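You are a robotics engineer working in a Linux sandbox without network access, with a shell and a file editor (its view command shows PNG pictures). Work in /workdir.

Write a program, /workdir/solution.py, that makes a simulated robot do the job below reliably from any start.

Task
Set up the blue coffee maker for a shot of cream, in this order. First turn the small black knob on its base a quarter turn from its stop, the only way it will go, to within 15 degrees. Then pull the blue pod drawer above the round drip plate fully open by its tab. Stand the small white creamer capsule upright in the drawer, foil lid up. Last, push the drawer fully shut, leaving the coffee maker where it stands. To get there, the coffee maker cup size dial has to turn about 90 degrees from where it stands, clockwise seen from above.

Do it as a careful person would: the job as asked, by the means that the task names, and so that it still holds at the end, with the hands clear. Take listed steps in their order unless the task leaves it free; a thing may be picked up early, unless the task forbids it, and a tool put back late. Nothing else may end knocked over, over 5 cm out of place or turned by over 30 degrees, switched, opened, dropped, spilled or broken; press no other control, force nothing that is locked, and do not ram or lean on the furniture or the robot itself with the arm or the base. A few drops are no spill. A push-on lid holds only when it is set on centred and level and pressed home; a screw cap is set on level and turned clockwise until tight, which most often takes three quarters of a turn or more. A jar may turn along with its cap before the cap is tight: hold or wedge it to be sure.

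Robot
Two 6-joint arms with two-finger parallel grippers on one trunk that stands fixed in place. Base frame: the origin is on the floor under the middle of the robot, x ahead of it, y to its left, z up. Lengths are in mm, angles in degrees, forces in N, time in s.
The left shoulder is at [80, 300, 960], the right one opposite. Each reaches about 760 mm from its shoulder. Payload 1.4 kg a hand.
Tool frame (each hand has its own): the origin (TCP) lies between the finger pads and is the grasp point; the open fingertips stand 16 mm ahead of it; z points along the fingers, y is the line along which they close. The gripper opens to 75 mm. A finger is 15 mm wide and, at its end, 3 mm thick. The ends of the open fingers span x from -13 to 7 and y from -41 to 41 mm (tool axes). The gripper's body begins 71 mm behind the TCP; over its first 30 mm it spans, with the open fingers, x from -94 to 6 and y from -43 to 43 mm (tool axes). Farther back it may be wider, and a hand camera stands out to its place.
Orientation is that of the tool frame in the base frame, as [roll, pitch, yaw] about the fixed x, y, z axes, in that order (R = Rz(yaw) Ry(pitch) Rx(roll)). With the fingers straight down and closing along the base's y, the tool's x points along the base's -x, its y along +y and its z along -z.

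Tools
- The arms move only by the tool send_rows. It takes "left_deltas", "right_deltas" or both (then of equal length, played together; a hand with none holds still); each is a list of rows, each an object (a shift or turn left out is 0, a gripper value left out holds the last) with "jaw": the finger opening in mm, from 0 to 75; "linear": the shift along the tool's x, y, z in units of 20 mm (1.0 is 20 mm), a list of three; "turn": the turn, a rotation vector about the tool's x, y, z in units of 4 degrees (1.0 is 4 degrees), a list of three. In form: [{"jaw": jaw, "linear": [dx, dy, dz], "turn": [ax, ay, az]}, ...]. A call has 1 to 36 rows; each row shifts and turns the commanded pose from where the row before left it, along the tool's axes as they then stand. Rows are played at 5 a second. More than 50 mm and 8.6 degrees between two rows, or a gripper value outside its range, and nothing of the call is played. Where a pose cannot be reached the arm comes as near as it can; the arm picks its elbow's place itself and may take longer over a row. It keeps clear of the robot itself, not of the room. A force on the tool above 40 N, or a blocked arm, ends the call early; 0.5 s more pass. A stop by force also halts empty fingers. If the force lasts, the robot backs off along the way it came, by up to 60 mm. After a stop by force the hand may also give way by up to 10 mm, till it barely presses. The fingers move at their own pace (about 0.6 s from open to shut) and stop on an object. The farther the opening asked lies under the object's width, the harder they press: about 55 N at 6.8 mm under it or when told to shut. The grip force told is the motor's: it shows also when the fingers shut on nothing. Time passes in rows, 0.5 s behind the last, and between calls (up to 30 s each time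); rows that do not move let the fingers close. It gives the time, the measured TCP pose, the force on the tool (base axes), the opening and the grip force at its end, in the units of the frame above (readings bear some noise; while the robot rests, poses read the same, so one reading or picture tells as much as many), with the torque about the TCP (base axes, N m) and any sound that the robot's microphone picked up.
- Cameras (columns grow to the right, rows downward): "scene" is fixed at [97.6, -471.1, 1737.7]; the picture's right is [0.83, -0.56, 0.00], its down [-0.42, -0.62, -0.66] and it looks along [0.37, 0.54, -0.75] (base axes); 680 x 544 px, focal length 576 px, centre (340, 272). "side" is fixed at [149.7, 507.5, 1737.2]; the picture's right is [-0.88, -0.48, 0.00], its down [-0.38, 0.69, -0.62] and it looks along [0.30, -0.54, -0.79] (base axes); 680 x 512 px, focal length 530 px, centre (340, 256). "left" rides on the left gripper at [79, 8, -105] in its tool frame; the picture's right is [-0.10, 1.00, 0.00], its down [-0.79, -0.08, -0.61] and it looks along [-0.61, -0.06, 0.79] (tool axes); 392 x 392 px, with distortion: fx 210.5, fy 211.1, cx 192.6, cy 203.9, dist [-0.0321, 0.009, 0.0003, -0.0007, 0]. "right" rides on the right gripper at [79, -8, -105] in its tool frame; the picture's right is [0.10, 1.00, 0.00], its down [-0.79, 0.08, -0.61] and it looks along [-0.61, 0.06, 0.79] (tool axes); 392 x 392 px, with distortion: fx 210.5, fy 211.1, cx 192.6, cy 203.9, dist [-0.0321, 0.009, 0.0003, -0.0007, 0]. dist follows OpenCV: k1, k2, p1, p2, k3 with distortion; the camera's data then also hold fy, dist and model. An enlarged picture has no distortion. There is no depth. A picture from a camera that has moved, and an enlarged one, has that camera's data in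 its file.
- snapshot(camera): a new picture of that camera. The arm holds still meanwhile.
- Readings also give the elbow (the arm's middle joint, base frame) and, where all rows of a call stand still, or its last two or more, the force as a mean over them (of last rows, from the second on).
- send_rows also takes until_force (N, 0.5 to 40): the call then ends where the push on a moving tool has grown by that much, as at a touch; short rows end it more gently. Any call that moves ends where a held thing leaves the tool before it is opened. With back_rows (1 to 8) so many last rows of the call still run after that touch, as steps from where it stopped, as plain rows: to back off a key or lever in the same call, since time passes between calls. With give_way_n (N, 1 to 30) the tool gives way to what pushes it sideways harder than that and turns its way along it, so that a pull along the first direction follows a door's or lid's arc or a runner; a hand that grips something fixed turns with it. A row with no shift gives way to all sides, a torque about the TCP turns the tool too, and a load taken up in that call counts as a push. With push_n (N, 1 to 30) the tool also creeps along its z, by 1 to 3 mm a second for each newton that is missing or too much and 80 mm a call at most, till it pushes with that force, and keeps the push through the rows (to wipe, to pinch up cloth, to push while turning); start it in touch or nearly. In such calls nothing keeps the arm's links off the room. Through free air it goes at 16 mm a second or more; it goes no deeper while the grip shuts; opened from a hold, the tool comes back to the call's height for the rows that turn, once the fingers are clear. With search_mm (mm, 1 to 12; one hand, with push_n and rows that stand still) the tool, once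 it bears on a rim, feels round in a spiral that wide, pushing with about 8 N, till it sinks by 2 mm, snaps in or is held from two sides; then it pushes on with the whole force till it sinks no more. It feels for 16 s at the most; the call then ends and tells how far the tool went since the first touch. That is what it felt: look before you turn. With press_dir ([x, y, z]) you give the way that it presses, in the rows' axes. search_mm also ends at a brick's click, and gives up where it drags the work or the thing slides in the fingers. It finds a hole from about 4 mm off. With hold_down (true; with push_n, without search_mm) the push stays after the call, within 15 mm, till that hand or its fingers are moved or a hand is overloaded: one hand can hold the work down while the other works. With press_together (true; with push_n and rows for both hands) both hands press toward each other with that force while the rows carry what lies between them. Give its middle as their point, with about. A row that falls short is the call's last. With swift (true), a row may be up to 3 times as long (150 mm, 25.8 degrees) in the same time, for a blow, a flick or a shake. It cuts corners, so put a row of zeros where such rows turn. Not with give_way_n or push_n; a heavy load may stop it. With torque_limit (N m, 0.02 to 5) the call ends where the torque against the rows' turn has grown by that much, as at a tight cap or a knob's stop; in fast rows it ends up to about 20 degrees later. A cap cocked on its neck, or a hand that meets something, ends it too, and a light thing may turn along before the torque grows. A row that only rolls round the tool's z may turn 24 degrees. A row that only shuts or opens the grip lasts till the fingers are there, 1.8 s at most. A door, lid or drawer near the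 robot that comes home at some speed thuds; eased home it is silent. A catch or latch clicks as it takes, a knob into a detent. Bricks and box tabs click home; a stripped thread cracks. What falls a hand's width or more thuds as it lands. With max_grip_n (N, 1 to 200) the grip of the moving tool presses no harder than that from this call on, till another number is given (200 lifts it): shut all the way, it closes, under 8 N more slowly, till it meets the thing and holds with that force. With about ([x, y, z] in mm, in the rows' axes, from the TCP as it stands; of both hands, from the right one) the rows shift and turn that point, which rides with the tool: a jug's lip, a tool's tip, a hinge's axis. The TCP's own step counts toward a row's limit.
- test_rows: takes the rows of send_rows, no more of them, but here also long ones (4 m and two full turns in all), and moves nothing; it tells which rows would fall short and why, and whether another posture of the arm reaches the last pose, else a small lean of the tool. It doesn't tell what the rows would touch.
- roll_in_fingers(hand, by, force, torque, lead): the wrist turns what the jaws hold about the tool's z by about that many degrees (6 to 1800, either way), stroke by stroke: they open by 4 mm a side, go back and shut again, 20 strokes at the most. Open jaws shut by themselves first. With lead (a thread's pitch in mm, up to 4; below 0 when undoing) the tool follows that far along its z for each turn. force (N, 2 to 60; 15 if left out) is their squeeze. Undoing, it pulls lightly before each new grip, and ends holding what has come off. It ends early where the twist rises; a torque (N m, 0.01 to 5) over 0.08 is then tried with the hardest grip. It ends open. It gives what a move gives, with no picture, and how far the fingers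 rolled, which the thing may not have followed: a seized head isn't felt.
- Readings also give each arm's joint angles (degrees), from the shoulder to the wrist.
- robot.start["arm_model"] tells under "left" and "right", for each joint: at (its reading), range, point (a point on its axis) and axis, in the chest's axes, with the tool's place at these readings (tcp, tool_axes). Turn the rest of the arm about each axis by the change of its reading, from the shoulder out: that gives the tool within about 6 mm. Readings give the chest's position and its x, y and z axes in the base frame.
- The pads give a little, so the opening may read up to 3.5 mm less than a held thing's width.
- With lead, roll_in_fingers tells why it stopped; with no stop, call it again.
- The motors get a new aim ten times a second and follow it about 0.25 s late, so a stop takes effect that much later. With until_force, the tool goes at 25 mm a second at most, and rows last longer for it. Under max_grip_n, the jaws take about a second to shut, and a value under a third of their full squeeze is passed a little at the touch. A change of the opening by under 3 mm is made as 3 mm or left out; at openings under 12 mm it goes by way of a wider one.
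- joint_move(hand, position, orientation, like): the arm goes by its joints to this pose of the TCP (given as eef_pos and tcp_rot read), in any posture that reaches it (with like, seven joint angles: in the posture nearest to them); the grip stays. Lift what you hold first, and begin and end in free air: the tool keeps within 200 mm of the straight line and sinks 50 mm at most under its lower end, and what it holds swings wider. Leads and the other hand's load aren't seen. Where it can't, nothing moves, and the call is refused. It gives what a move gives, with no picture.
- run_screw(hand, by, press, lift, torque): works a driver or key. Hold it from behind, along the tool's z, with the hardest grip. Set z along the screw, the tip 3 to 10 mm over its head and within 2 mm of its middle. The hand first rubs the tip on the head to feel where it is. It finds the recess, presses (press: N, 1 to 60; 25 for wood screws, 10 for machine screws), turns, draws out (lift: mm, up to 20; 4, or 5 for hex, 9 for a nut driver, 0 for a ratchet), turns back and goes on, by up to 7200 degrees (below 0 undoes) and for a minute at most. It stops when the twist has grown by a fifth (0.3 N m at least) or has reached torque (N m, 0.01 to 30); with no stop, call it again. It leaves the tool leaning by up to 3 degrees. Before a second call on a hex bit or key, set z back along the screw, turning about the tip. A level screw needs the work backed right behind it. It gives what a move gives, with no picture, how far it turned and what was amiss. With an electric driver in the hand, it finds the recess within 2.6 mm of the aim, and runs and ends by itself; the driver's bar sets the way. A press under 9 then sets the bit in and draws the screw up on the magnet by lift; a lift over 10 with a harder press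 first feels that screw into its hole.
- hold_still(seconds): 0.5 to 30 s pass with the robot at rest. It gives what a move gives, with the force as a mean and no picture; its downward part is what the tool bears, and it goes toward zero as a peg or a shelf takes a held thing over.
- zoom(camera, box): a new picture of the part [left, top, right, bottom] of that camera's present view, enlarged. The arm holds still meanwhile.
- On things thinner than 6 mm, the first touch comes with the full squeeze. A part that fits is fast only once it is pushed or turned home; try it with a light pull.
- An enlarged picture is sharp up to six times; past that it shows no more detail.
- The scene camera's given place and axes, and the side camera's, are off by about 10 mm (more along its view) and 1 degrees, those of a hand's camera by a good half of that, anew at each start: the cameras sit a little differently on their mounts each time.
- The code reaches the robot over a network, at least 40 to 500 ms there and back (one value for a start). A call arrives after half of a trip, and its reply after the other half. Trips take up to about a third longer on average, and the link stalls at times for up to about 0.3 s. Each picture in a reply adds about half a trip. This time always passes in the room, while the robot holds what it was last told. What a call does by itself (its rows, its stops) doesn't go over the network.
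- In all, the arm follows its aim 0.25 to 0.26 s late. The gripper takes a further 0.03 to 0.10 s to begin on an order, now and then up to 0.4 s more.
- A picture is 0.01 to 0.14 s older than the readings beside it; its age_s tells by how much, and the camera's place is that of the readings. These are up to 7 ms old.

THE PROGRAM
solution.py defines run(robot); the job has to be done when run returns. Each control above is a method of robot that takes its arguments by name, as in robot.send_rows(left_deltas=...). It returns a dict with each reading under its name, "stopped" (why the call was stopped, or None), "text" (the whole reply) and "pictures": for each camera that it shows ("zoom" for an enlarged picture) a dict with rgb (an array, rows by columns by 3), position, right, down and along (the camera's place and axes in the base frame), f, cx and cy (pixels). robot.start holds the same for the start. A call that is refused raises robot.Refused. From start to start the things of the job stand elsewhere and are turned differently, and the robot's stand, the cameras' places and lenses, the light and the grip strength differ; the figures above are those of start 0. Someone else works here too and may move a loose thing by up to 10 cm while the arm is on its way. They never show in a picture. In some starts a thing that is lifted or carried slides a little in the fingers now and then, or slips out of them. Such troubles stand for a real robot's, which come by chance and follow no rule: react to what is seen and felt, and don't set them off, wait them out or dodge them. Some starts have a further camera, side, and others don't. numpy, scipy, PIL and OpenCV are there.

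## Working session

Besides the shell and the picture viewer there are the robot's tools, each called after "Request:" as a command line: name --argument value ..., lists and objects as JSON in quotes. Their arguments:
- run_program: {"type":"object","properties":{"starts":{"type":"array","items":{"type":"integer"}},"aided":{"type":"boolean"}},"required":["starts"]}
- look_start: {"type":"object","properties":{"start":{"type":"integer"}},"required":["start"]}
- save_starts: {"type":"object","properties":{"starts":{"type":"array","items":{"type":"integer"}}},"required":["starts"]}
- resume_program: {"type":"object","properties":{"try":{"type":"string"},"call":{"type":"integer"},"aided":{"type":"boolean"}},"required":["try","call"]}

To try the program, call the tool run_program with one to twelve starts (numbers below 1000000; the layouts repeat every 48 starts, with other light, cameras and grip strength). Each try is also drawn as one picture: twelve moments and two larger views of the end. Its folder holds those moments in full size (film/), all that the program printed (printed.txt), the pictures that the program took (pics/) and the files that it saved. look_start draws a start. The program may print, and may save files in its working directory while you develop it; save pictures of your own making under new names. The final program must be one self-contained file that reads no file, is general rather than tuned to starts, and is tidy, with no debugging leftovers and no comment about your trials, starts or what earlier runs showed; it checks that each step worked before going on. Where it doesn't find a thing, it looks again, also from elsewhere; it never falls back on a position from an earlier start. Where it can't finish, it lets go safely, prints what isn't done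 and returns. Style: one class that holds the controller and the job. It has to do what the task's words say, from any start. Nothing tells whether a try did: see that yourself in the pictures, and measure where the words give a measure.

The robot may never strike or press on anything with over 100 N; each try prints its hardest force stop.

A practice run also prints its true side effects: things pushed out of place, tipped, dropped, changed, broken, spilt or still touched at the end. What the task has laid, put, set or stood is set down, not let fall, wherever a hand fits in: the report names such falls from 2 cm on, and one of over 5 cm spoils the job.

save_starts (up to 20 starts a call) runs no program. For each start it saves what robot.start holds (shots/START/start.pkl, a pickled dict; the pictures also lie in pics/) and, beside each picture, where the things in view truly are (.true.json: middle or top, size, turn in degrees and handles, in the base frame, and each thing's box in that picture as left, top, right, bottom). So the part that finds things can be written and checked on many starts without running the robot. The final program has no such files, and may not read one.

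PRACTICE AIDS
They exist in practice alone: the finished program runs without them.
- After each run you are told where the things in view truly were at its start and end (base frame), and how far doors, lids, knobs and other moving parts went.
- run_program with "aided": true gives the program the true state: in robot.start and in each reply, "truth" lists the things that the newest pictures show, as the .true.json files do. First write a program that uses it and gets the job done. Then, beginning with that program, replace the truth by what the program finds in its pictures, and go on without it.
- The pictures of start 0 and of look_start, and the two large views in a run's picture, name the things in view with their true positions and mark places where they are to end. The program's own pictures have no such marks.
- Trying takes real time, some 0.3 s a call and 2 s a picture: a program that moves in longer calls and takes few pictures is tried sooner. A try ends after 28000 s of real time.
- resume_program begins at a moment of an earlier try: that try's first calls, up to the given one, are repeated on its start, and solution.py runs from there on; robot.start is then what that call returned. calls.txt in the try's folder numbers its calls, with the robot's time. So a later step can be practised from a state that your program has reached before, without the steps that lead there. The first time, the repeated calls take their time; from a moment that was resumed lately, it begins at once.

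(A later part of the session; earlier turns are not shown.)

```bash
cd /workdir && grep "^t[0-9.]* [a-z_]* r \|SHOVED\|^>> sight\|TEXT" runs/029_start40/printed.txt | head -78 | sed 's/  */ /g; s/\[ /[/g; s/\. / /g; s/\.\]/]/g; s/ F .*//; s/ h[-0-9.]* l[-0-9.]* r[-0-9.]*//' | cut -c1-130
```

```text
t11.1 rise r n11 [-287 -381.5 131.8] miss [-2.1 1.6 1.6] e [-0.7 -0.4 -0.2 -0.9 -0.8 -0.6] el116
t14.7 travel r n11 [-234 -188.4 156 ] miss [1 1.6 -4 ] e [-0 0.3 -0.9 -0 -0.1 -0.2] el97
t18.3 travel r n6 [-162.6 -180.1 115.9] miss [2.4 -0.1 0.9] e [0 0.1 0.1 -0.1 -0.3 -0.3] el82
t23.0 travel r n12 [-21.1 -152.8 59.1] miss [-1.2 -0.6 -2.1] e [-0.3 0.7 -1 -0.1 -0.1 -0.4] el75
>> sight_capsule right 10 -> [13.1 -137.6 -3.2]
t26.1 _shove r n5 [-4.6 -143.5 41.7] miss [1.4 -0.8 1.7] e [0 0.7 -0.4 -0.5 -0.3 -0.2] el73
t27.1 settle r n1 [-5.7 -142 38.9] miss [0.4 0.7 -1.1] e [0.1 0.1 0.3 -0.1 0.1 0.2] el73
t31.6 _shove r n19 [7.9 -128.2 46.8] miss [0.3 0.2 2.9] e [0.1 -0.5 -0.3 0.4 -0 0.2] el64
t33.6 _shove r n6 [-17.4 -144.6 57.1] miss [0.3 -0.1 -3.9] e [-0.1 -0.9 0.3 -0.2 -0.3 -0.2] el74
>> sight_capsule right 10 -> [23.8 -129.8 -2.7]
t36.8 _shove r n6 [2.2 -134.6 38 ] miss [-2.5 0.3 -2.5] e [-0.3 0.9 -1.2 0.3 -0.3 -0.4] el68
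t37.8 settle r n1 [4.8 -134.4 39.2] miss [0.1 0.5 -1.3] e [-0.3 0.7 -0.4 -0.2 -0 -0.4] el67
t42.3 _shove r n19 [17.8 -120.4 50.5] miss [-0.4 0.3 6 ] e [0 -0.4 0.2 -0.2 -0.1 0.3] el56
t44.4 _shove r n6 [-5.1 -136.5 56.4] miss [1.9 0.2 -5.1] e [-0.1 -1.6 1.4 -0.9 -0.4 0.2] el68
>> sight_capsule right 10 -> [33.1 -124.4 -3 ]
t47.6 _shove r n6 [13.4 -126.7 43.2] miss [-0.5 2.9 3 ] e [-0.4 0.8 -0.4 -0.3 -0.4 -0.1] el62
t48.5 settle r n1 [13.7 -127.2 41.7] miss [-0.3 2.3 1.5] e [-0.5 0.7 0.3 0.4 -0.2 0.1] el62
t53.3 _shove r n20 [27 -114.4 43.8] miss [0.1 -0.7 -0.3] e [0.2 0.6 -0.5 0.3 0.5 0.5] el50
t55.5 _shove r n6 [2.7 -132.7 57 ] miss [0.4 -1.4 -4.1] e [-0.1 -1.1 0.7 -0.8 0.2 0.1] el63
>> sight_capsule right 10 -> [41.4 -119.2 -3.2]
t58.7 _shove r n6 [22.8 -121.1 44.2] miss [0.5 3.2 4.3] e [-0.3 0.5 0.2 -0.6 -0.2 -0.4] el56
t59.7 settle r n1 [22.2 -124.9 37.8] miss [-0.1 -0.5 -2.1] e [-0.3 -0.1 0.2 -0.1 0.3 -0.3] el57
t64.3 _shove r n19 [35.2 -112.5 44.4] miss [-0.3 -1.3 0.5] e [0.2 0.6 -0.1 -0.3 0.2 0.4] el42
t66.3 _shove r n6 [10.1 -124 56.6] miss [-0.6 2.2 -4.4] e [0.1 -1.3 1.3 -1.3 -0 0.2] el57
>> sight_capsule right 10 -> [48.8 -115.5 -3.4]
t70.5 _shove r n10 [29.9 -122.5 43.6] miss [-0.2 1.1 3.8] e [-0.3 0.9 -0.4 -0.5 -0.5 -0.3] el56
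t71.5 settle r n1 [29.7 -123.3 37.6] miss [-0.3 0.3 -2.2] e [-0.3 0.6 0.3 -0.2 -0.4 -0.1] el56
t76.0 _shove r n19 [44.1 -109.2 46.5] miss [1.1 0.5 2.6] e [0.2 0.2 0.9 -0.4 0.6 0.4] el40
t78.0 _shove r n6 [18.7 -128.2 53.9] miss [-2.1 1 -6.9] e [-0.4 -1.1 1.1 -1.4 -0.6 0.1] el58
>> sight_capsule right 10 -> [56.1 -111.9 -3.1]
t82.7 _shove r n13 [36.4 -122.3 34.3] miss [0.1 -2.3 -4.2] e [-0.1 0.4 0.4 -1.3 -0.1 -0.3] el58
t83.6 settle r n1 [36.7 -118.7 39.9] miss [0.4 1.3 1.4] e [0.1 -0.8 1 -0.9 -0.2 -0.2] el57
t88.5 _shove r n20 [49.4 -104.6 41.9] miss [-0.6 0.6 -0.5] e [0.1 0.5 0 -0.3 0.3 0.3] el44
t90.5 _shove r n6 [26.3 -124.4 55.1] miss [-0.9 1.2 -4.4] e [-0.3 -1.1 0.9 -1.1 -0.5 -0.4] el59
>> sight_capsule right 10 -> [63.8 -107.8 -2.8]
t92.6 grip r n1 [25.3 -123.9 55.4] miss e [-0.1 -0.1 0.4 -0.5 0 0 ] el59
t94.2 grip r n4 [25.5 -123.9 56.4] miss e [-0.1 -0.1 0.5 -0.5 0 0 ] el58
t100.4 travel r n18 [-274.2 -369.1 136.1] miss [2 1.9 1.9] e [-0.6 -1.1 0.1 0.4 -0.7 0.3] el116
t103.3 park r n11 [-256.3 -382 -66.3] miss [-0.7 2 1.1] e [-0.5 0.5 -0 -0.2 -0.3 -0.6] el93
SHOVED
t184.4 rise r n11 [-276.4 -369.6 139.3] miss [-0.2 1.3 5.1] e [-0.5 -0.8 0.6 -1.1 -0.5 -0.3] el115
t190.2 travel r n20 [35 -126.6 64 ] miss [0.8 -0.2 4.2] e [0.2 0.6 0.5 -0.4 0.5 0.5] el61
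>> sight_capsule right 10 -> [63.3 -106.8 -3.3]
t194.3 drag r n9 [55.9 -104.7 39.8] miss [-1.7 1.2 1.4] e [-0 1.1 -1.2 0.7 0 0.5] el49
t195.3 settle r n1 [57.5 -105.7 35.6] miss [-0.1 0.2 -2.8] e [-0.2 0.9 -0.7 0.5 -0.4 0.1] el48
t200.1 drag r n20 [38.5 -114.9 40.1] miss [1.5 1.2 -3.4] e [-0.1 -1.6 1.1 -0.9 -0.3 0.2] el59
t202.1 drag r n6 [18.3 -132.4 59 ] miss [0.4 1.7 -0.4] e [-0.3 -1.6 1.7 -1.4 -0.3 -0.5] el70
>> sight_capsule right 10 -> [51 -114.3 -2.2]
t206.0 drag r n8 [45.1 -112.8 41.8] miss [-0.2 0.7 2.3] e [0.1 0.6 0.2 -0.4 0.3 0.1] el56
t207.0 settle r n1 [45.7 -113.6 42.7] miss [0.4 -0.1 3.2] e [-0.1 0.4 1.1 -1 -0.1 0.2] el56
t212.2 drag r n22 [25.9 -122.7 40.1] miss [1.1 1.4 -4.5] e [-0.2 -1.4 0.3 -0.1 -0.2 0.2] el67
t214.1 drag r n6 [5.5 -139.9 64.3] miss [0 1.8 3.7] e [-0.4 -1.2 1.5 -1.5 -0.6 -0.1] el75
>> sight_capsule right 10 -> [36.6 -121.4 -2.1]
t218.3 drag r n9 [32 -118.2 41.6] miss [1.2 2.4 1.9] e [-0 0.2 0.6 0 0.1 0.3] el64
t219.3 settle r n1 [32.5 -119.5 42.2] miss [1.7 1.1 2.5] e [-0.2 -1 1.6 -0.8 -0.4 0.3] el64
t224.5 drag r n22 [12.4 -129.8 40.9] miss [2.2 1 -3.7] e [-0.2 -1.6 0.7 -0.3 -0.4 0.3] el74
t226.4 drag r n6 [-10.7 -146.9 61.6] miss [-0.9 2.4 0.9] e [-0.5 -1.3 1.3 -1.2 -0.5 -0.3] el82
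>> sight_capsule right 10 -> [21.9 -128.4 -2.5]
t228.8 grip r n1 [-12 -144.8 61.7] miss e [-0.2 0 0.2 -0.5 -0.1 -0.1] el82
t230.4 grip r n4 [-11.1 -144.7 63.3] miss e [-0.2 -0.1 0.8 -0.9 -0.1 -0.1] el81
t235.4 travel r n17 [-277.8 -368.2 139.7] miss [0 0.8 4.8] e [-0.5 -1 0.8 -0.6 -0.6 0.3] el115
t238.4 park r n11 [-260.4 -379.7 -64.6] miss [-2 2.7 2.5] e [-0.6 0.8 -0.2 -0.4 -0.3 -0.6] el93
t249.0 rise r n11 [-279 -365 138.9] miss [-1.2 4 3.9] e [-1.3 -0.7 0.4 -1.1 -1.3 -1 ] el115
t253.8 travel r n16 [-29.3 -153.9 69.4] miss [0.5 0.7 2.9] e [0.1 0.2 1.1 -0.8 -0.3 -0.4] el58
>> sight_capsule right 10 -> [19.3 -126.9 -4.5]
t257.6 pick r n9 [-6 -137.4 41.7] miss [0.4 2.3 2.7] e [-0.1 0.2 1 -1.5 0 -0.5] el51
>> sight_capsule right 5 -> [19.4 -126.5 -3.6]
t259.8 pick r n4 [9.7 -131.4 31.9] miss [1.7 0.8 2 ] e [-0.2 -0.4 1.9 -1 -0.3 -0.3] el41
>> sight_capsule right 3 -> [20.4 -128.1 -3.7]
t261.6 pick r n2 [15.7 -128.5 29.9] miss [1.3 2.7 4.2] e [-0.3 0.1 1.1 -1 -0.3 -0.3] el38
t262.6 settle r n1 [14.8 -130.4 28.4] miss [0.5 0.7 2.7] e [-0.4 -1.3 2.6 -1.8 -0.2 -0.2] el38
t265.6 grip r n4 [16.1 -127.4 36.4] miss e [-0.2 -0.5 2.1 -0.7 -0.3 -0.1] el36
t267.1 grip r n4 [16.3 -127.3 36.1] miss e [-0.2 -0.4 1.8 -0.4 -0.3 -0.2] el36
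t269.0 pick r n5 [9.2 -130.8 45.8] miss [0.1 0 -6.3] e [-0.2 -1.7 2 -0.7 -0.3 -0.2] el36
t269.9 grip r n1 [9.8 -131.1 54 ] miss e [0 -0.1 1.7 -1 -0 -0 ] el34
t271.5 grip r n4 [9.7 -129.9 53.9] miss e [-0.1 -0.1 1.7 -0.8 -0 -0 ] el34
t277.3 travel r n18 [-278.7 -367.8 138.5] miss [-1.6 2.1 2.6] e [-0.8 -0.5 1.3 -0.3 -0.8 -0.7] el115
t280.2 park r n11 [-258.6 -383.9 -64.9] miss [-1.6 -0.6 2 ] e [-0 0.9 -0.4 -0.2 -0.2 0.1] el93
```

```bash
cd /workdir && ./mk.sh && wc -l solution.py && awk 'length>120{print FILENAME": "FNR": "length}' solution.py; cat mk.sh; cat src/a_head.py
```

```text
1369 solution.py
solution.py: 750: 122
solution.py: 1220: 121
#!/bin/bash
cd /workdir
{ cat src/a_head.py; echo; cat src/b_vision.py; cat src/c_job.py; for f in "$@"; do cat $f; done; } > solution.py
python3 -m py_compile solution.py
"""Sets up the pod coffee maker: turn the dial, open the drawer, load the creamer capsule, shut the drawer.

All work is planned in the coffee maker's frame: origin under its middle, x toward its back, y to the left, z up.
A solid model of the coffee maker is fitted to the pictures. That places the fixed cameras in this frame and,
through the hand cameras, tells how far each arm's joints truly are from their readings.
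Lengths are in mm and angles in degrees; poses are 4 x 4 matrices.
"""
import itertools
from types import SimpleNamespace

import cv2
import numpy as np
from scipy.ndimage import maximum_filter
from scipy.spatial import ConvexHull
from scipy.spatial.transform import Rotation


# ---------------------------------------------------------------- poses

def spin(degrees):
    """Rotation matrix of a rotation vector, or of each of several."""
    return Rotation.from_rotvec(np.asarray(degrees, float), degrees=True).as_matrix()


def spin_of(rotation):
    """Rotation vector of a rotation matrix."""
    return Rotation.from_matrix(rotation).as_rotvec(degrees=True)


def pose_of(place=(0, 0, 0), rotation=np.eye(3)):
    pose = np.eye(4)
    pose[:3, :3], pose[:3, 3] = rotation, place
    return pose


def inverse(pose):
    return pose_of(-pose[:3, :3].T @ pose[:3, 3], pose[:3, :3].T)


def carried(pose, points):
    return np.asarray(points, float) @ pose[:3, :3].T + pose[:3, 3]


def shifted(pose, shift):
    return pose_of(pose[:3, 3] + shift, pose[:3, :3])


def level(heading):
    return np.array([np.cos(np.radians(heading)), np.sin(np.radians(heading)), 0.0])


def tool_at(point, heading, lean, pad=(0, 0, 0), roll=0):
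    """Tool pose whose fingers lean from straight down toward a heading and have `pad` at a point.

    Without roll they close level, and the hand's camera hangs below them.
    """
    rotation = spin([0, 0, heading]) @ spin([0, -lean, 0]) @ np.diag([-1.0, 1.0, -1.0]) @ spin([0, 0, roll])
    return pose_of(np.asarray(point, float) - rotation @ np.asarray(pad, float), rotation)


def heading_of(pose):
    """Turn of a pose about the upright, told by its y axis."""
    return np.degrees(np.arctan2(-pose[0, 1], pose[1, 1]))


def tilt_of(pose):
    """Angle between a pose's z axis and the upright."""
    return np.degrees(np.arccos(np.clip(pose[2, 2], -1, 1)))


def bearing(vector):
    return np.degrees(np.arctan2(vector[1], vector[0]))


def backed(pose, back, up):
    """A leaning tool pose drawn back, level, against its heading, and raised."""
    return shifted(pose, -back * level(bearing(pose[:3, 2])) + [0, 0, up])


def between(first, last, pace, turn_pace):
    """Evenly spaced poses after the first one up to the last."""
    shift, turn = last[:3, 3] - first[:3, 3], spin_of(last[:3, :3] @ first[:3, :3].T)
    count = int(np.ceil(max(np.linalg.norm(shift) / pace, np.linalg.norm(turn) / turn_pace, 1)))
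    return [pose_of(first[:3, 3] + shift * k / count, spin(turn * k / count) @ first[:3, :3])
            for k in range(1, count + 1)]


def wrapped(angle):
    return (angle + 180) % 360 - 180


# ---------------------------------------------------------------- arms

MOVING = [0, 1, 3, 4, 5, 6]  # the six joints among the seven readings
ELBOW = 2
STRAIGHTEST = 18.0  # the elbow's angle with the arm stretched out
LEAST_ELBOW = 24.0
FRICTION = np.array([0.17, 0.65, 0.45, 0.35, 0.35, 0.25])  # degrees by which each joint trails its command


def read_pose(reading, hand):
    return pose_of(reading[hand + "_eef_pos"],
                   Rotation.from_euler("xyz", reading[hand + "_tcp_rot"], degrees=True).as_matrix())


def chain_of(start, hand):
    """The joint axes of an arm in the base frame, at the readings of the start."""
    model = start["arm_model"][hand]
    chest = pose_of(start["chest position"], np.array(start["chest axes"], float).T)
    at, limits, points, axes = (np.array(model[key], float)[MOVING] for key in ("at", "range", "point", "axis"))
    limits[ELBOW, 0] = LEAST_ELBOW
    tool = chest @ pose_of(model["tcp"], Rotation.from_matrix(np.array(model["tool_axes"]).T).as_matrix())
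    return SimpleNamespace(at=at, limits=limits, points=carried(chest, points), axes=axes @ chest[:3, :3].T, tool=tool)


def forward(chain, joints):
    """Tool pose, and its shift and turn for each degree of each joint."""
    pose, points, axes = np.eye(4), [], []
    for point, axis, turn in zip(chain.points, chain.axes, spin(chain.axes * (joints - chain.at)[:, None])):
        points.append(carried(pose, point))
        axes.append(pose[:3, :3] @ axis)
        pose = pose @ pose_of(point - turn @ point, turn)
    tool = pose @ chain.tool
    return tool, np.c_[np.radians(np.cross(axes, tool[:3, 3] - points)), axes].T


def solve(chain, target, joints):
    """Joint angles near the given ones that bring the tool to a pose, or nearest to it, and how far they miss it."""
    weights = np.array([1, 1, 1, 3, 3, 3.0])
    for _ in range(30):
        tool, slopes = forward(chain, joints)
        miss = weights * np.r_[target[:3, 3] - tool[:3, 3], spin_of(target[:3, :3] @ tool[:3, :3].T)]
        slopes = slopes * weights[:, None]
        step = np.linalg.solve(slopes.T @ slopes + 0.01 * np.eye(6), slopes.T @ miss)
        if joints[ELBOW] + step[ELBOW] < STRAIGHTEST:
            bend = STRAIGHTEST - joints[ELBOW]
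            others = np.delete(slopes, ELBOW, 1)
            step = np.linalg.solve(others.T @ others + 0.01 * np.eye(5), others.T @ (miss - bend * slopes[:, ELBOW]))
            step = np.insert(step, ELBOW, bend)
        if np.abs(step).max() < 0.003:
            break
        joints = joints + step * min(1, 20 / np.abs(step).max())
    return joints, np.linalg.norm(miss)


# ---------------------------------------------------------------- shapes

BLUE, OTHER, FOIL, CUP, AIR = range(5)


def block(xs, ys, zs, radius=0.0):
    """Corners of a box with rounded edges."""
    octant = np.array([(i, j, 3 - i - j) for i in range(4) for j in range(4 - i)], float)
    octant /= np.linalg.norm(octant, axis=1, keepdims=True)
    spans = np.array([xs, ys, zs], float)
    corner = np.ptp(spans, axis=1) / 2 - radius + radius * octant
    return np.vstack([spans.mean(1) + corner * signs for signs in itertools.product((-1, 1), repeat=3)])


def lathe(x, y, *rings, count=32):
    """Points on upright rings, each given as (radius, height)."""
    angles = np.linspace(0, 2 * np.pi, count, endpoint=False)
    return np.vstack([np.c_[x + r * np.cos(angles), y + r * np.sin(angles), np.full(count, z)] for r, z in rings])


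def solid(material, corners):
    """The convex body round some corners."""
    planes = np.unique(np.round(ConvexHull(corners).equations, 5), axis=0)
    return SimpleNamespace(material=material, corners=corners, planes=planes)


def slid(part, shift):
    planes = np.c_[part.planes[:, :3], part.planes[:, 3] - part.planes[:, :3] @ shift]
    return SimpleNamespace(material=part.material, corners=part.corners + shift, planes=planes)


# Places on the coffee maker, with its drawer shut. It stands on a thin mat, so the counter lies below its origin.
KNOB = np.array([-77.0, 36.1, 45.2])
KNOB_TOP = 49.5
TAB = np.array([-85.0, 0.0, 169.5])
DRAWER_FACE = np.array([-68.6, 0.0, 170.0])
TRAVEL = 95.0
TRAY_FLOOR = np.array([-11.0, 0.0, 158.0])
COUNTER = -3.0
CAPSULE_HEIGHT = 24.0
CAPSULE_RADIUS = 19.0
MIDDLE = np.array([-40.0, 0.0, 110.0])

# Base, column, brew head, tank, lip of the tank's lid, the drawer's two rails, knob, knob's stem, brew button.
HOUSING = [
    solid(BLUE, block((-97.8, 98.7), (-62.3, 62.3), (0.1, 34), 13.3)),
    solid(BLUE, block((54.6, 98), (-57.9, 57.9), (30, 269.6), 16.2)),
    solid(BLUE, lathe(-6.7, 0, (60.2, 186.6), (60.2, 222.8))),
    solid(OTHER, lathe(-6.7, 0, (61.1, 222.8), (61.1, 258), (59.5, 281.3))),
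    solid(OTHER, block((-80, -60), (-15, 15), (272, 280))),
    solid(BLUE, block((-36.8, 62), (45.7, 53.7), (147.6, 187), 1.5)),
    solid(BLUE, block((-36.8, 62), (-53.7, -45.7), (147.6, 187), 1.5)),
    solid(OTHER, lathe(*KNOB[:2], (7.6, 41.2), (9.6, 43.2), (9.6, 47.1), (7.6, 49.1), count=16)),
    solid(OTHER, lathe(*KNOB[:2], (4.8, 34), (4.8, 41.2), count=16)),
    solid(OTHER, lathe(-78, -38.2, (8.8, 34), (8.8, 38.9), count=16)),
]
# Front, tab, tray.
DRAWER = [
    solid(BLUE, block((-68.6, -62.2), (-45.1, 45.1), (151.9, 188.3), 2)),
    solid(BLUE, block((-94.9, -67.6), (-12.2, 12.2), (162.7, 176.4), 3.7)),
    solid(OTHER, np.minimum(block((-62.2, 38), (-41.5, 41.5), (154.5, 195), 7), [np.inf, np.inf, 185])),
]
HOLLOW_DRAWER = DRAWER[:2] + [solid(OTHER, block(*spans)) for spans in (
    ((-62.2, 38), (-41.5, 41.5), (154.5, 158)), ((34, 38), (-41.5, 41.5), (154.5, 185)),
    ((-62.2, 38), (38, 41.5), (154.5, 185)), ((-62.2, 38), (-41.5, -38), (154.5, 185)))]
# Lid with its flange, and cup, about the middle of the capsule's foot.
CAPSULE = [
    solid(FOIL, lathe(0, 0, (CAPSULE_RADIUS, 22.7), (CAPSULE_RADIUS, CAPSULE_HEIGHT))),
    solid(CUP, lathe(0, 0, (13, 0), (16, 22.7))),
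]

# One finger in the tool frame, y counted from its pad: the outline that the hand camera sees, and its bulk.
FINGER_OUTLINE = np.array([[7.6, 25.6, -55], [7.2, 7.5, -10.8], [7.2, 2.7, 16.3], [6.8, 0, 16], [-6.1, -0.4, 13],
                           [-44.1, 1.9, -28]])
FINGER_BULK = np.vstack([FINGER_OUTLINE, [[-70, 0, -45], [-70, 25, -55], [7, 0, -60], [7, 26, -58]]])
PALM = block((-94, 0), (-65, 65), (-75, -63))
FINGER_PROFILE = np.array([[7, 16], [-4, 16], [-44, -26], [-60, -41], [-80, -49], [-94, -51], [-94, -61], [7, -61]])

CAPSULE_POINTS = np.vstack([part.corners for part in CAPSULE])
FIXED_PARTS = range(len(HOUSING))
DRAWER_FRONT = [len(HOUSING), len(HOUSING) + 1]


def machine_parts(opened, drawer=DRAWER):
    return HOUSING + [slid(part, np.array([-opened, 0, 0])) for part in drawer]


def on_both_fingers(points, width):
    return [points * [1, side, 1] + [0, side * width / 2, 0] for side in (1, -1)]


def lattice(xs, ys, zs, gap=14.0):
    axes = [np.linspace(low, high, int((high - low) / gap) + 2) for low, high in (xs, ys, zs)]
    return np.array(list(itertools.product(*axes)))


def hand_points(width, mount):
    """Points on the fingers, the gripper, the wrist and the camera, in the tool frame."""
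    profile = np.vstack([np.linspace(a, b, int(np.linalg.norm(b - a) / 5) + 1, endpoint=False)
                         for a, b in zip(FINGER_PROFILE, np.roll(FINGER_PROFILE, -1, 0))])
    thickness = np.interp(profile[:, 1], [-61, -11, 16], [30, 7.5, 3])
    finger = np.vstack([np.c_[profile[:, 0], share * thickness, profile[:, 1]] for share in (0, 0.5, 1)])
    return np.vstack(on_both_fingers(finger, width) + [
        lattice((-94, 6), (-48, 48), (-85, -72)),
        lattice((-105, -72), (-14, 14), (-115, -85)),
        lathe(-43, 0, *[(31, z) for z in range(-260, -85, 15)], count=12),
        lattice((-120, -60), (-35, 35), (-270, -170), 25),
        lattice((-10, 70), (-12, 12), (-120, -110)),
        carried(mount, lattice((-12, 12), (-12, 12), (-16, 0))),
    ])


def clearance(points, parts):
    """Distance of each point from the nearest solid or the counter, up to 60 mm."""
    least = np.minimum(points[:, 2] - COUNTER, 60)
    for part in parts:
        near = ((points > part.corners.min(0) - 60) & (points < part.corners.max(0) + 60)).all(1)
        least[near] = np.minimum(least[near], (points[near] @ part.planes[:, :3].T + part.planes[:, 3]).max(1))
    return least
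```

```bash
cd /workdir && cat src/c_job.py | head -420
```

```text
# ---------------------------------------------------------------- the job

SIDES = {"left": 1, "right": -1}
WIDE = 75.0
PICK_WIDTH = 58.0

# The points of the fingers, in the tool frame, that meet each thing.
KNOB_PAD = (2.5, 0, 8)
TAB_PAD = (0, 0, 9)
FINGERTIP = (1.5, 0, 16)
CAPSULE_PAD = (1.5, 0, 9)
FAR_PAD = (2, 0, 13.5)
TIP_CORNER = (7, 0, 16)

FLANGE = np.array([0, 0, CAPSULE_HEIGHT - 0.7])
LID = np.array([0, 0, CAPSULE_HEIGHT])
LID_PLAY = 10.0  # how far from the lid's middle a finger may press without tipping the capsule
AMPLE = 20.0  # the margin of reach or clearance above which no pose is better than another

# Places on the counter beside the coffee maker where one hand can leave the capsule for the other.
HANDOVERS = [np.array([x, y, COUNTER]) for x, y in ((-120, -135), (-140, -135), (-140, -120), (-140, -105))]

# Tool poses (place, heading, lean) from which each hand's camera has the coffee maker in view.
VANTAGES = {"left": [((-220, 90, 175), -25, 62), ((-195, 25, 150), -8, 60), ((-185, 75, 115), -35, 55),
                     ((-140, 20, 300), -10, 58)],
            "right": [((-235, -190, 160), 35, 60), ((-165, -180, 115), 40, 52), ((-250, -130, 110), 20, 58),
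                      ((-200, -240, 140), 50, 60)]}


class CoffeeJob:
    """Controller of both arms and the steps of the job.

    An arm's `state` holds the coffee maker's place and heading in the base frame and the errors of the six joints.
    `opened` is the drawer's travel, `turned` the dial's, and `foot` the place where the capsule stands.
    What cannot be done raises RuntimeError, and what cannot be found LookupError.
    """

    def __init__(self, robot):
        start = robot.start
        self.robot, self.reading = robot, start
        self.lenses = {name: view_of(picture) for name, picture in start["pictures"].items()}
        self.arms = {}
        for hand in SIDES:
            chain, mount = chain_of(start, hand), inverse(read_pose(start, hand)) @ camera_of(start["pictures"][hand])
            self.arms[hand] = SimpleNamespace(
                chain=chain, aim=read_pose(start, hand), given=mount, mount=mount, calibrated=False, up=False,
                state=np.array([0, 0, 0, 0, 0, 1, -1, 2, 0, 0.0]), looked_from=chain.at, oriented=False,
                covariance=spread(18, 18, 14, 1.5, 1.5, 1.5, 1.5, 2.5, 2.5, 2.5), load=None)
        self.fixed, self.anchors = {}, {}
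        self.dial_stop = None
        self.turned = 0.0
        self.opened = 0.0
        self.urge = 0.0
        self.foot = None
        self.errand = None
        self.placed = False

    # ------------------------------------------------------------ where the arms are

    def machine(self, hand):
        """The coffee maker's pose in the base frame, as this arm has come to know it."""
        state = self.arms[hand].state
        return pose_of(state[:3], spin([0, 0, state[3]]))

    def joints(self, hand):
        """Joint readings, made to agree with the finer reading of the tool's pose."""
        angles = np.array(self.reading[hand + "_joint angles"], float)[MOVING]
        return solve(self.arms[hand].chain, read_pose(self.reading, hand), angles)[0]

    def tool(self, hand):
        arm = self.arms[hand]
        return inverse(self.machine(hand)) @ forward(arm.chain, self.joints(hand) + arm.state[4:])[0]

    def camera(self, name):
        return self.fixed[name] if name in self.fixed else self.tool(name) @ self.arms[name].mount

    def width(self, hand):
        return self.reading[hand + "_width"]

    # ------------------------------------------------------------ planning

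    def slack(self, hand, pose):
        """Degrees that the joints keep from their limits at a pose; below zero where it is out of reach."""
        arm = self.arms[hand]
        joints, miss = solve(arm.chain, self.machine(hand) @ pose, arm.chain.at)
        joints = joints - arm.state[4:]
        return min((joints - arm.chain.limits[:, 0]).min(), (arm.chain.limits[:, 1] - joints).min()) - miss

    def leaned(self, hand, pose):
        """The pose, leaned farther about its TCP as far as the arm needs to reach it."""
        for extra in range(0, 37, 3):
            trial = pose_of(pose[:3, 3], spin(extra * level(bearing(pose[:3, 2]) - 90)) @ pose[:3, :3])
            if self.slack(hand, trial) > 8:
                return trial
        return pose

    def room(self, hand, poses, width, parts, load=None):
        """Clearance of the hand from some solids and the counter at each pose; AMPLE or more is plenty."""
        points = hand_points(width, self.arms[hand].given)
        if load is not None:
            points = np.vstack([points, carried(load, CAPSULE_POINTS)])
        plenty = np.interp(np.linalg.norm(points, axis=1), [25, 120], [6, 16])
        return np.array([AMPLE * (clearance(carried(pose, points), parts) / plenty).min() for pose in poses])

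    def easiest(self, hand, poses, width, opened, around=((0, 0),)):
        """Of some poses the first that is well within reach and clear of things, or else the best one.

        Gives it with its merit. Clearance also counts for the pose drawn back and up by the pairs of `around`.
        """
        best, parts = SimpleNamespace(pose=poses[0], merit=-np.inf), machine_parts(opened, HOLLOW_DRAWER)
        for pose in poses:
            merit = self.slack(hand, pose)
            if merit > best.merit:
                merit = min(merit, *self.room(hand, [backed(pose, *step) for step in around], width, parts))
            if merit > best.merit:
                best = SimpleNamespace(pose=pose, merit=merit)
            if merit >= AMPLE:
                break
        return best

    def outward(self, hand, place):
        """Heading from an arm's shoulder to a place."""
        return bearing(place - carried(inverse(self.machine(hand)), self.arms[hand].chain.points[1]))

    def plan_pick(self, hand, foot, opened):
        """How a hand best takes the capsule from a place; with the very fingertips only where that is far away."""
        heading = self.outward(hand, foot)
        for pad in (CAPSULE_PAD, FAR_PAD):
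            poses = [tool_at(foot + FLANGE, heading + turn, lean, pad)
                     for lean in (52, 54, 48, 56, 57, 58, 59, 60) for turn in (0, 10, -10, 20, -20, 35, -35)]
            plan = self.easiest(hand, poses, PICK_WIDTH, opened, ((0, 0), (10, 15), (20, 12), (55, 40), (90, 50)))
            if not -40 < plan.merit < 5:
                break
        plan.merit -= 8 * (pad == FAR_PAD)
        return plan

    def plan_drag(self, hand, foot):
        """How the shut fingertips best bear on the far half of the lid. Rolled on its side, the hand reaches farthest."""
        heading = self.outward(hand, foot)
        poses = [tool_at(foot + LID + LID_PLAY * level(heading), heading + turn, lean, TIP_CORNER, roll)
                 for lean in range(62, 77, 2) for roll in (-65, 65, -80, 80) for turn in (0, 12, -12)]
        return self.easiest(hand, poses, 0, self.opened, ((0, 0), (22, -3), (35, 30)))

    def plan_place(self, hand):
        """How a hand best holds the capsule in the middle of the open drawer."""
        floor = TRAY_FLOOR - [TRAVEL, 0, 0]
        poses = [tool_at(floor + FLANGE + [0, 0, 0.2 * (lean - 55)], -SIDES[hand] * heading, lean, CAPSULE_PAD)
                 for lean in range(58, 80, 3) for heading in (4, 12, 20, 28)]
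        return self.easiest(hand, poses, 46, TRAVEL, ((0, 0), (0, 25)))

    # ------------------------------------------------------------ moving

    def send(self, hand, aims, jaw=None, **options):
        """Commands poses in the base frame, one a row; tells whether the arm was not stopped."""
        arm, rows = self.arms[hand], []
        for goal in aims:
            for aim in between(arm.aim, goal, 45, 8):
                step, arm.aim = inverse(arm.aim) @ aim, aim
                rows.append({"linear": (step[:3, 3] / 20).tolist(), "turn": (spin_of(step[:3, :3]) / 4).tolist()})
        if jaw is not None:
            rows[0]["jaw"] = float(jaw)
        for first in range(0, len(rows), 36):
            self.reading = self.robot.send_rows(**{hand + "_deltas": rows[first:first + 36]}, **options)
            if self.reading["stopped"]:
                arm.aim = read_pose(self.reading, hand)
                return False
        return True

    def follow(self, hand, poses, jaw=None):
        """Takes the tool through closely spaced poses. The command leads each joint by what friction holds it back."""
        arm, machine, joints = self.arms[hand], self.machine(hand), self.joints(hand)
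        lead, aims = solve(arm.chain, arm.aim, joints)[0] - joints, []
        for pose in poses:
            goal = solve(arm.chain, machine @ pose, joints + arm.state[4:])[0] - arm.state[4:]
            lead = np.clip(lead + 5 * (goal - joints), np.clip(lead, -1.8 * FRICTION, -FRICTION),
                           np.clip(lead, FRICTION, 1.8 * FRICTION))
            joints = goal
            aims.append(forward(arm.chain, joints + lead)[0])
        if not self.send(hand, aims, jaw):
            raise RuntimeError(f"the {hand} arm was stopped: {self.reading['stopped']}")

    def move(self, hand, *targets, pace=20, jaw=None):
        """Straight moves through the targets, by `pace` mm a row."""
        corners = [self.tool(hand), *targets]
        self.follow(hand, [pose for first, last in zip(corners, targets)
                           for pose in between(first, last, pace, pace / 4)], jaw)

    def grip(self, hand, jaw, force=200):
        """Lets the arm go slack where it is and moves the fingers; gives their opening."""
        here = read_pose(self.reading, hand)
        if jaw > self.width(hand):
            self.send(hand, [here])
        for _ in range(3):
            self.send(hand, [here] * 4, jaw, max_grip_n=force)
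            if abs(self.width(hand) - jaw) < 3 or self.reading[hand + "_gripper_force"] > min(force / 2, 10):
                break
        return self.width(hand)

    def travel(self, hand, target, jaw=None):
        """Goes to a pose by the way that best keeps clear of the coffee maker, the capsule and the counter."""
        self.rise(hand)
        arm, width = self.arms[hand], max(self.width(hand), jaw or 0)
        parts = machine_parts(self.opened, HOLLOW_DRAWER)
        if arm.load is None and self.foot is not None:
            parts += [slid(part, self.foot) for part in CAPSULE]

        def cost(first, last):
            poses = between(first, last, 18, 10)
            risk = np.exp(-np.maximum(self.room(hand, poses, width, parts, arm.load), -40) / 7).mean()
            return (np.linalg.norm(last[:3, 3] - first[:3, 3]) + len(poses)) * (1 + 100 * risk)

        if self.slack(hand, target) < -8 or self.room(hand, [target], width, parts, arm.load)[0] < -5:
            raise RuntimeError(f"the {hand} arm cannot get to where it is needed")
        corners = []
        for end in (self.tool(hand), target):
            asides = [self.leaned(hand, backed(end, back, up))
                      for back, up in ((0, 40), (0, 200), (60, 0), (50, 60), (130, 20))]
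            corners.append([(end, 0)] + [(pose, cost(end, pose)) for pose in asides if self.slack(hand, pose) > 0])
        ways = [(out + cost(first, last) + back, first, last)
                for (first, out), (last, back) in itertools.product(*corners)]
        _, first, last = min(ways, key=lambda way: way[0])
        self.move(hand, first, last, target, pace=25 if arm.load is None else 15, jaw=jaw)

    def settle(self, hand, target, tolerance=1.5, tries=2):
        """Corrects the pose, which friction leaves a little off, until the tool is on target."""
        for _ in range(tries):
            miss = inverse(self.tool(hand)) @ target
            if np.linalg.norm(miss[:3, 3]) < tolerance and np.linalg.norm(spin_of(miss[:3, :3])) < 1.5:
                return
            self.move(hand, target, pace=6)

    def reach(self, hand, target):
        """Moves in on a pose at the coffee maker from close by, looking on the way."""
        start = self.tool(hand)
        self.move(hand, shifted(target, 0.25 * (start - target)[:3, 3]), pace=8)
        self.look(hand)
        self.move(hand, target, pace=4)
        self.settle(hand, target)

    def stairs(self, hand):
        """Poses from the arm's place at the start, below the counter's top, to one above and before the counter."""
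        arm, side = self.arms[hand], SIDES[hand]
        poses = (forward(arm.chain, arm.chain.at + arm.state[4:])[0], tool_at([330, 290 * side, 965], 0, 25),
                 tool_at([370, 280 * side, 1090], -10 * side, 55))
        return [inverse(self.machine(hand)) @ pose for pose in poses]

    def rise(self, hand):
        """Raises a parked arm, after parking the other one."""
        if not self.arms[hand].up:
            for other in SIDES:
                self.park(other)
            self.move(hand, *self.stairs(hand)[1:], pace=25)
            self.arms[hand].up = True

    def park(self, hand):
        """Takes an arm back to where it started, clear of the work and of the fixed cameras' views."""
        if self.arms[hand].up:
            home, halfway, raised = self.stairs(hand)
            self.travel(hand, raised, WIDE)
            self.arms[hand].up = False
            self.move(hand, halfway, home, pace=25)

    # ------------------------------------------------------------ seeing

    def zoom(self, name, box):
        return view_of(self.robot.zoom(camera=name, box=[int(round(edge)) for edge in box])["pictures"]["zoom"])

    def masked(self, name, view):
        """The view with the camera's own hand and its load hidden."""
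        if name in self.arms:
            arm = self.arms[name]
            bodies = on_both_fingers(FINGER_BULK, self.width(name)) + [PALM]
            for body in bodies + ([] if arm.load is None else [carried(arm.load, CAPSULE_POINTS)]):
                hide(view, arm.mount, body, view.f / 60)
        return view

    def overview(self, name):
        return self.masked(name, self.zoom(name, np.r_[0, 0, self.lenses[name].size]))

    def close_up(self, name, point, half):
        """Enlarged view round a point from a fixed camera or a hand's; None where the point is out of its view."""
        camera, lens = self.camera(name), self.lenses[name]
        centre, depth = project(lens, camera, point), (point - camera[:3, 3]) @ camera[:3, 2]
        if depth < 40 or not in_sight(lens, centre):
            return None
        half = np.clip(half * lens.f / depth, lens.size[1] / 14, lens.size[1] / 2 - 1)
        centre = np.clip(centre, half, lens.size - half)
        return self.masked(name, self.zoom(name, np.r_[centre - half, centre + half]))

    def survey(self):
        """Places the fixed cameras anew in the coffee maker's frame. Where it has moved, tells the arms and says so."""
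        for name, picture in self.robot.start["pictures"].items():
            if name not in SIDES and (name not in self.fixed or self.refit(name) is None):
                camera = search_machine(self.overview(name), camera_of(picture), self.opened)
                if camera is not None:
                    self.fixed[name] = camera
                    self.refit(name)
        shifts = [anchor @ inverse(self.fixed[name]) for name, anchor in self.anchors.items()]
        shift = np.mean([[*pose[:2, 3], heading_of(pose)] for pose in shifts] or [np.zeros(3)], axis=0)
        moved = np.linalg.norm(shift * [1, 1, 2.5]) > 10
        if moved:
            for hand, arm in self.arms.items():
                arm.state[:4] = np.r_[carried(self.machine(hand), [*shift[:2], 0]), arm.state[3] + shift[2]]
                arm.covariance, arm.oriented = arm.covariance + spread(10, 10, 1, 2, *np.zeros(6)), False
        self.anchors = dict(self.fixed) if moved else {**self.fixed, **self.anchors}
        return moved

    def find_machine(self):
        """Gives both arms a first idea of where the coffee maker stands, from the fixed cameras or else a hand's."""
        self.survey()
        places = [camera_of(self.robot.start["pictures"][name]) @ inverse(self.fixed[name]) for name in self.fixed]
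        for hand in SIDES:
            if not places:
                self.move(hand, *self.stairs(hand)[1:], pace=25)
                camera = search_machine(self.overview(hand), self.camera(hand), self.opened)
                places += [] if camera is None else [self.camera(hand) @ inverse(camera)]
                self.move(hand, *self.stairs(hand)[1::-1], pace=25)
        if not places:
            raise RuntimeError("the coffee maker was not found")
        place = np.mean(places, axis=0)
        for arm in self.arms.values():
            arm.state[:4] = np.r_[place[:3, 3], heading_of(place)]

    def refit(self, name):
        """Places a fixed camera anew from an enlarged picture; gives that view, or None where the fit is poor."""
        view = self.close_up(name, np.array([-30.0, 0, 140]), 190)
        if view is None:
            return None
        found = fit(view, blue_edges(machine_parts(self.opened), FIXED_PARTS), self.fixed[name],
                    spread(12, 12, 8, 0.7, 0.7, 3), 30, scales=(0.98, 1, 1.02))
        if found.quality < 0.35:
            return None
        self.fixed[name] = found.camera
        return view

    def calibrate(self, hand):
        """Finds from the outline of the open fingers how the hand's camera truly sits."""
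        arm = self.arms[hand]
        view = self.zoom(hand, (96, 122, 296, 322))
        found = fit(view, finger_edges(self.width(hand)), arm.given, spread(9, 9, 9, 0.5, 0.5, 0.5), 0.14 * view.f,
                    scales=(0.88, 0.94, 1, 1.06, 1.12))
        if found.quality > 0.5:
            arm.mount, arm.calibrated = found.camera, True

    def look(self, hand):
        """Fits the coffee maker in the hand's camera and corrects the arm's model by it; tells whether it fitted."""
        arm, joints = self.arms[hand], self.joints(hand)
        drift = 0.1 + 0.02 * np.abs(joints - arm.looked_from)
        arm.covariance = arm.covariance + spread(0.7, 0.7, 0.5, 0.15, *drift)
        arm.looked_from = joints
        prior, state, slopes = self.camera(hand), arm.state, []
        for nudge in 0.1 * np.eye(len(state)):
            arm.state = state + nudge
            slopes.append(motion_between(prior, self.camera(hand), MIDDLE) / 0.1)
        arm.state, slopes = state, np.array(slopes).T
        expected = slopes @ arm.covariance @ slopes.T
        unsure = np.sqrt(np.trace(expected[:3, :3])) > 15
        found = fit(self.overview(hand), blue_edges(machine_parts(self.opened)), prior, expected, 48 if unsure else 15,
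                    1.06 ** np.arange(-3, 4) if unsure else (0.97, 1, 1.03), (-5, 0, 5) if unsure else (0,))
        if found.quality < 0.35 or found.count < 40:
            return False
        gain = arm.covariance @ slopes.T @ np.linalg.inv(expected)
        for _ in range(3):
            arm.state = arm.state + gain @ motion_between(self.camera(hand), found.camera, MIDDLE)
        left = np.linalg.inv(np.linalg.inv(expected) + found.information)
        arm.covariance = arm.covariance - gain @ (expected - left) @ gain.T
        return True

    def confirm(self, hand):
        """Looks before going close to the coffee maker; where it does not fit, makes sure that it has not moved."""
        if not self.look(hand) and self.survey():
            raise RuntimeError("the coffee maker has moved")

    def vantages(self, hand):
        """Takes the hand to one place after another from which its camera makes out the coffee maker."""
        for point, heading, lean in VANTAGES[hand]:
            pose = tool_at(point, heading, lean)
            self.travel(hand, self.leaned(hand, backed(pose, self.opened * (abs(point[1]) < 150), 0)), WIDE)
            if not self.arms[hand].calibrated:
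                self.calibrate(hand)
            if self.arms[hand].calibrated and self.look(hand):
                yield hand

    def orient(self, hand):
        """Before an arm's first work, learns its camera's mount and its joints' errors from two views."""
        if not self.arms[hand].oriented:
            if len(list(itertools.islice(self.vantages(hand), 2))) < 2:
                raise RuntimeError(f"the {hand} hand's camera did not make out the coffee maker")
            self.arms[hand].oriented = True

    def viewpoints(self):
        """Cameras to try in turn: the fixed ones, then each hand's from several places."""
        yield from list(self.fixed)
        for hand in ("right", "left"):
            yield from self.vantages(hand)

    def read_dial(self):
        """Headings of the knob's mark in those fixed cameras that show it."""
        views = {name: self.close_up(name, KNOB, 40) for name in self.fixed}
        angles = [view and pointer_angle(view, self.fixed[name]) for name, view in views.items()]
        return [angle for angle in angles if angle is not None]

    def read_drawer(self, cameras):
        """How far the drawer stands open in the first of some cameras that shows it, or None."""
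        for name in cameras:
            view = self.refit(name) if name in self.fixed else self.overview(name)
            opened = view and drawer_opening(view, self.camera(name))
            if opened is not None:
                return opened
        return None

    def spot_capsule(self, name, view, middle, half):
        """Searches a level square in a camera's view for the upright capsule: where it stands, or None."""
        camera = self.camera(name)
        for lid in disc_candidates(view, camera, middle + LID, half, 4):
            close = self.close_up(name, lid, 45)
            if close is not None:
                found = fit(close, capsule_edges(drawn=[0], gain=1), shifted(camera, LID - lid),
                            spread(6, 6, 0.5, 0.2, 0.2, 0.2), 30)
```

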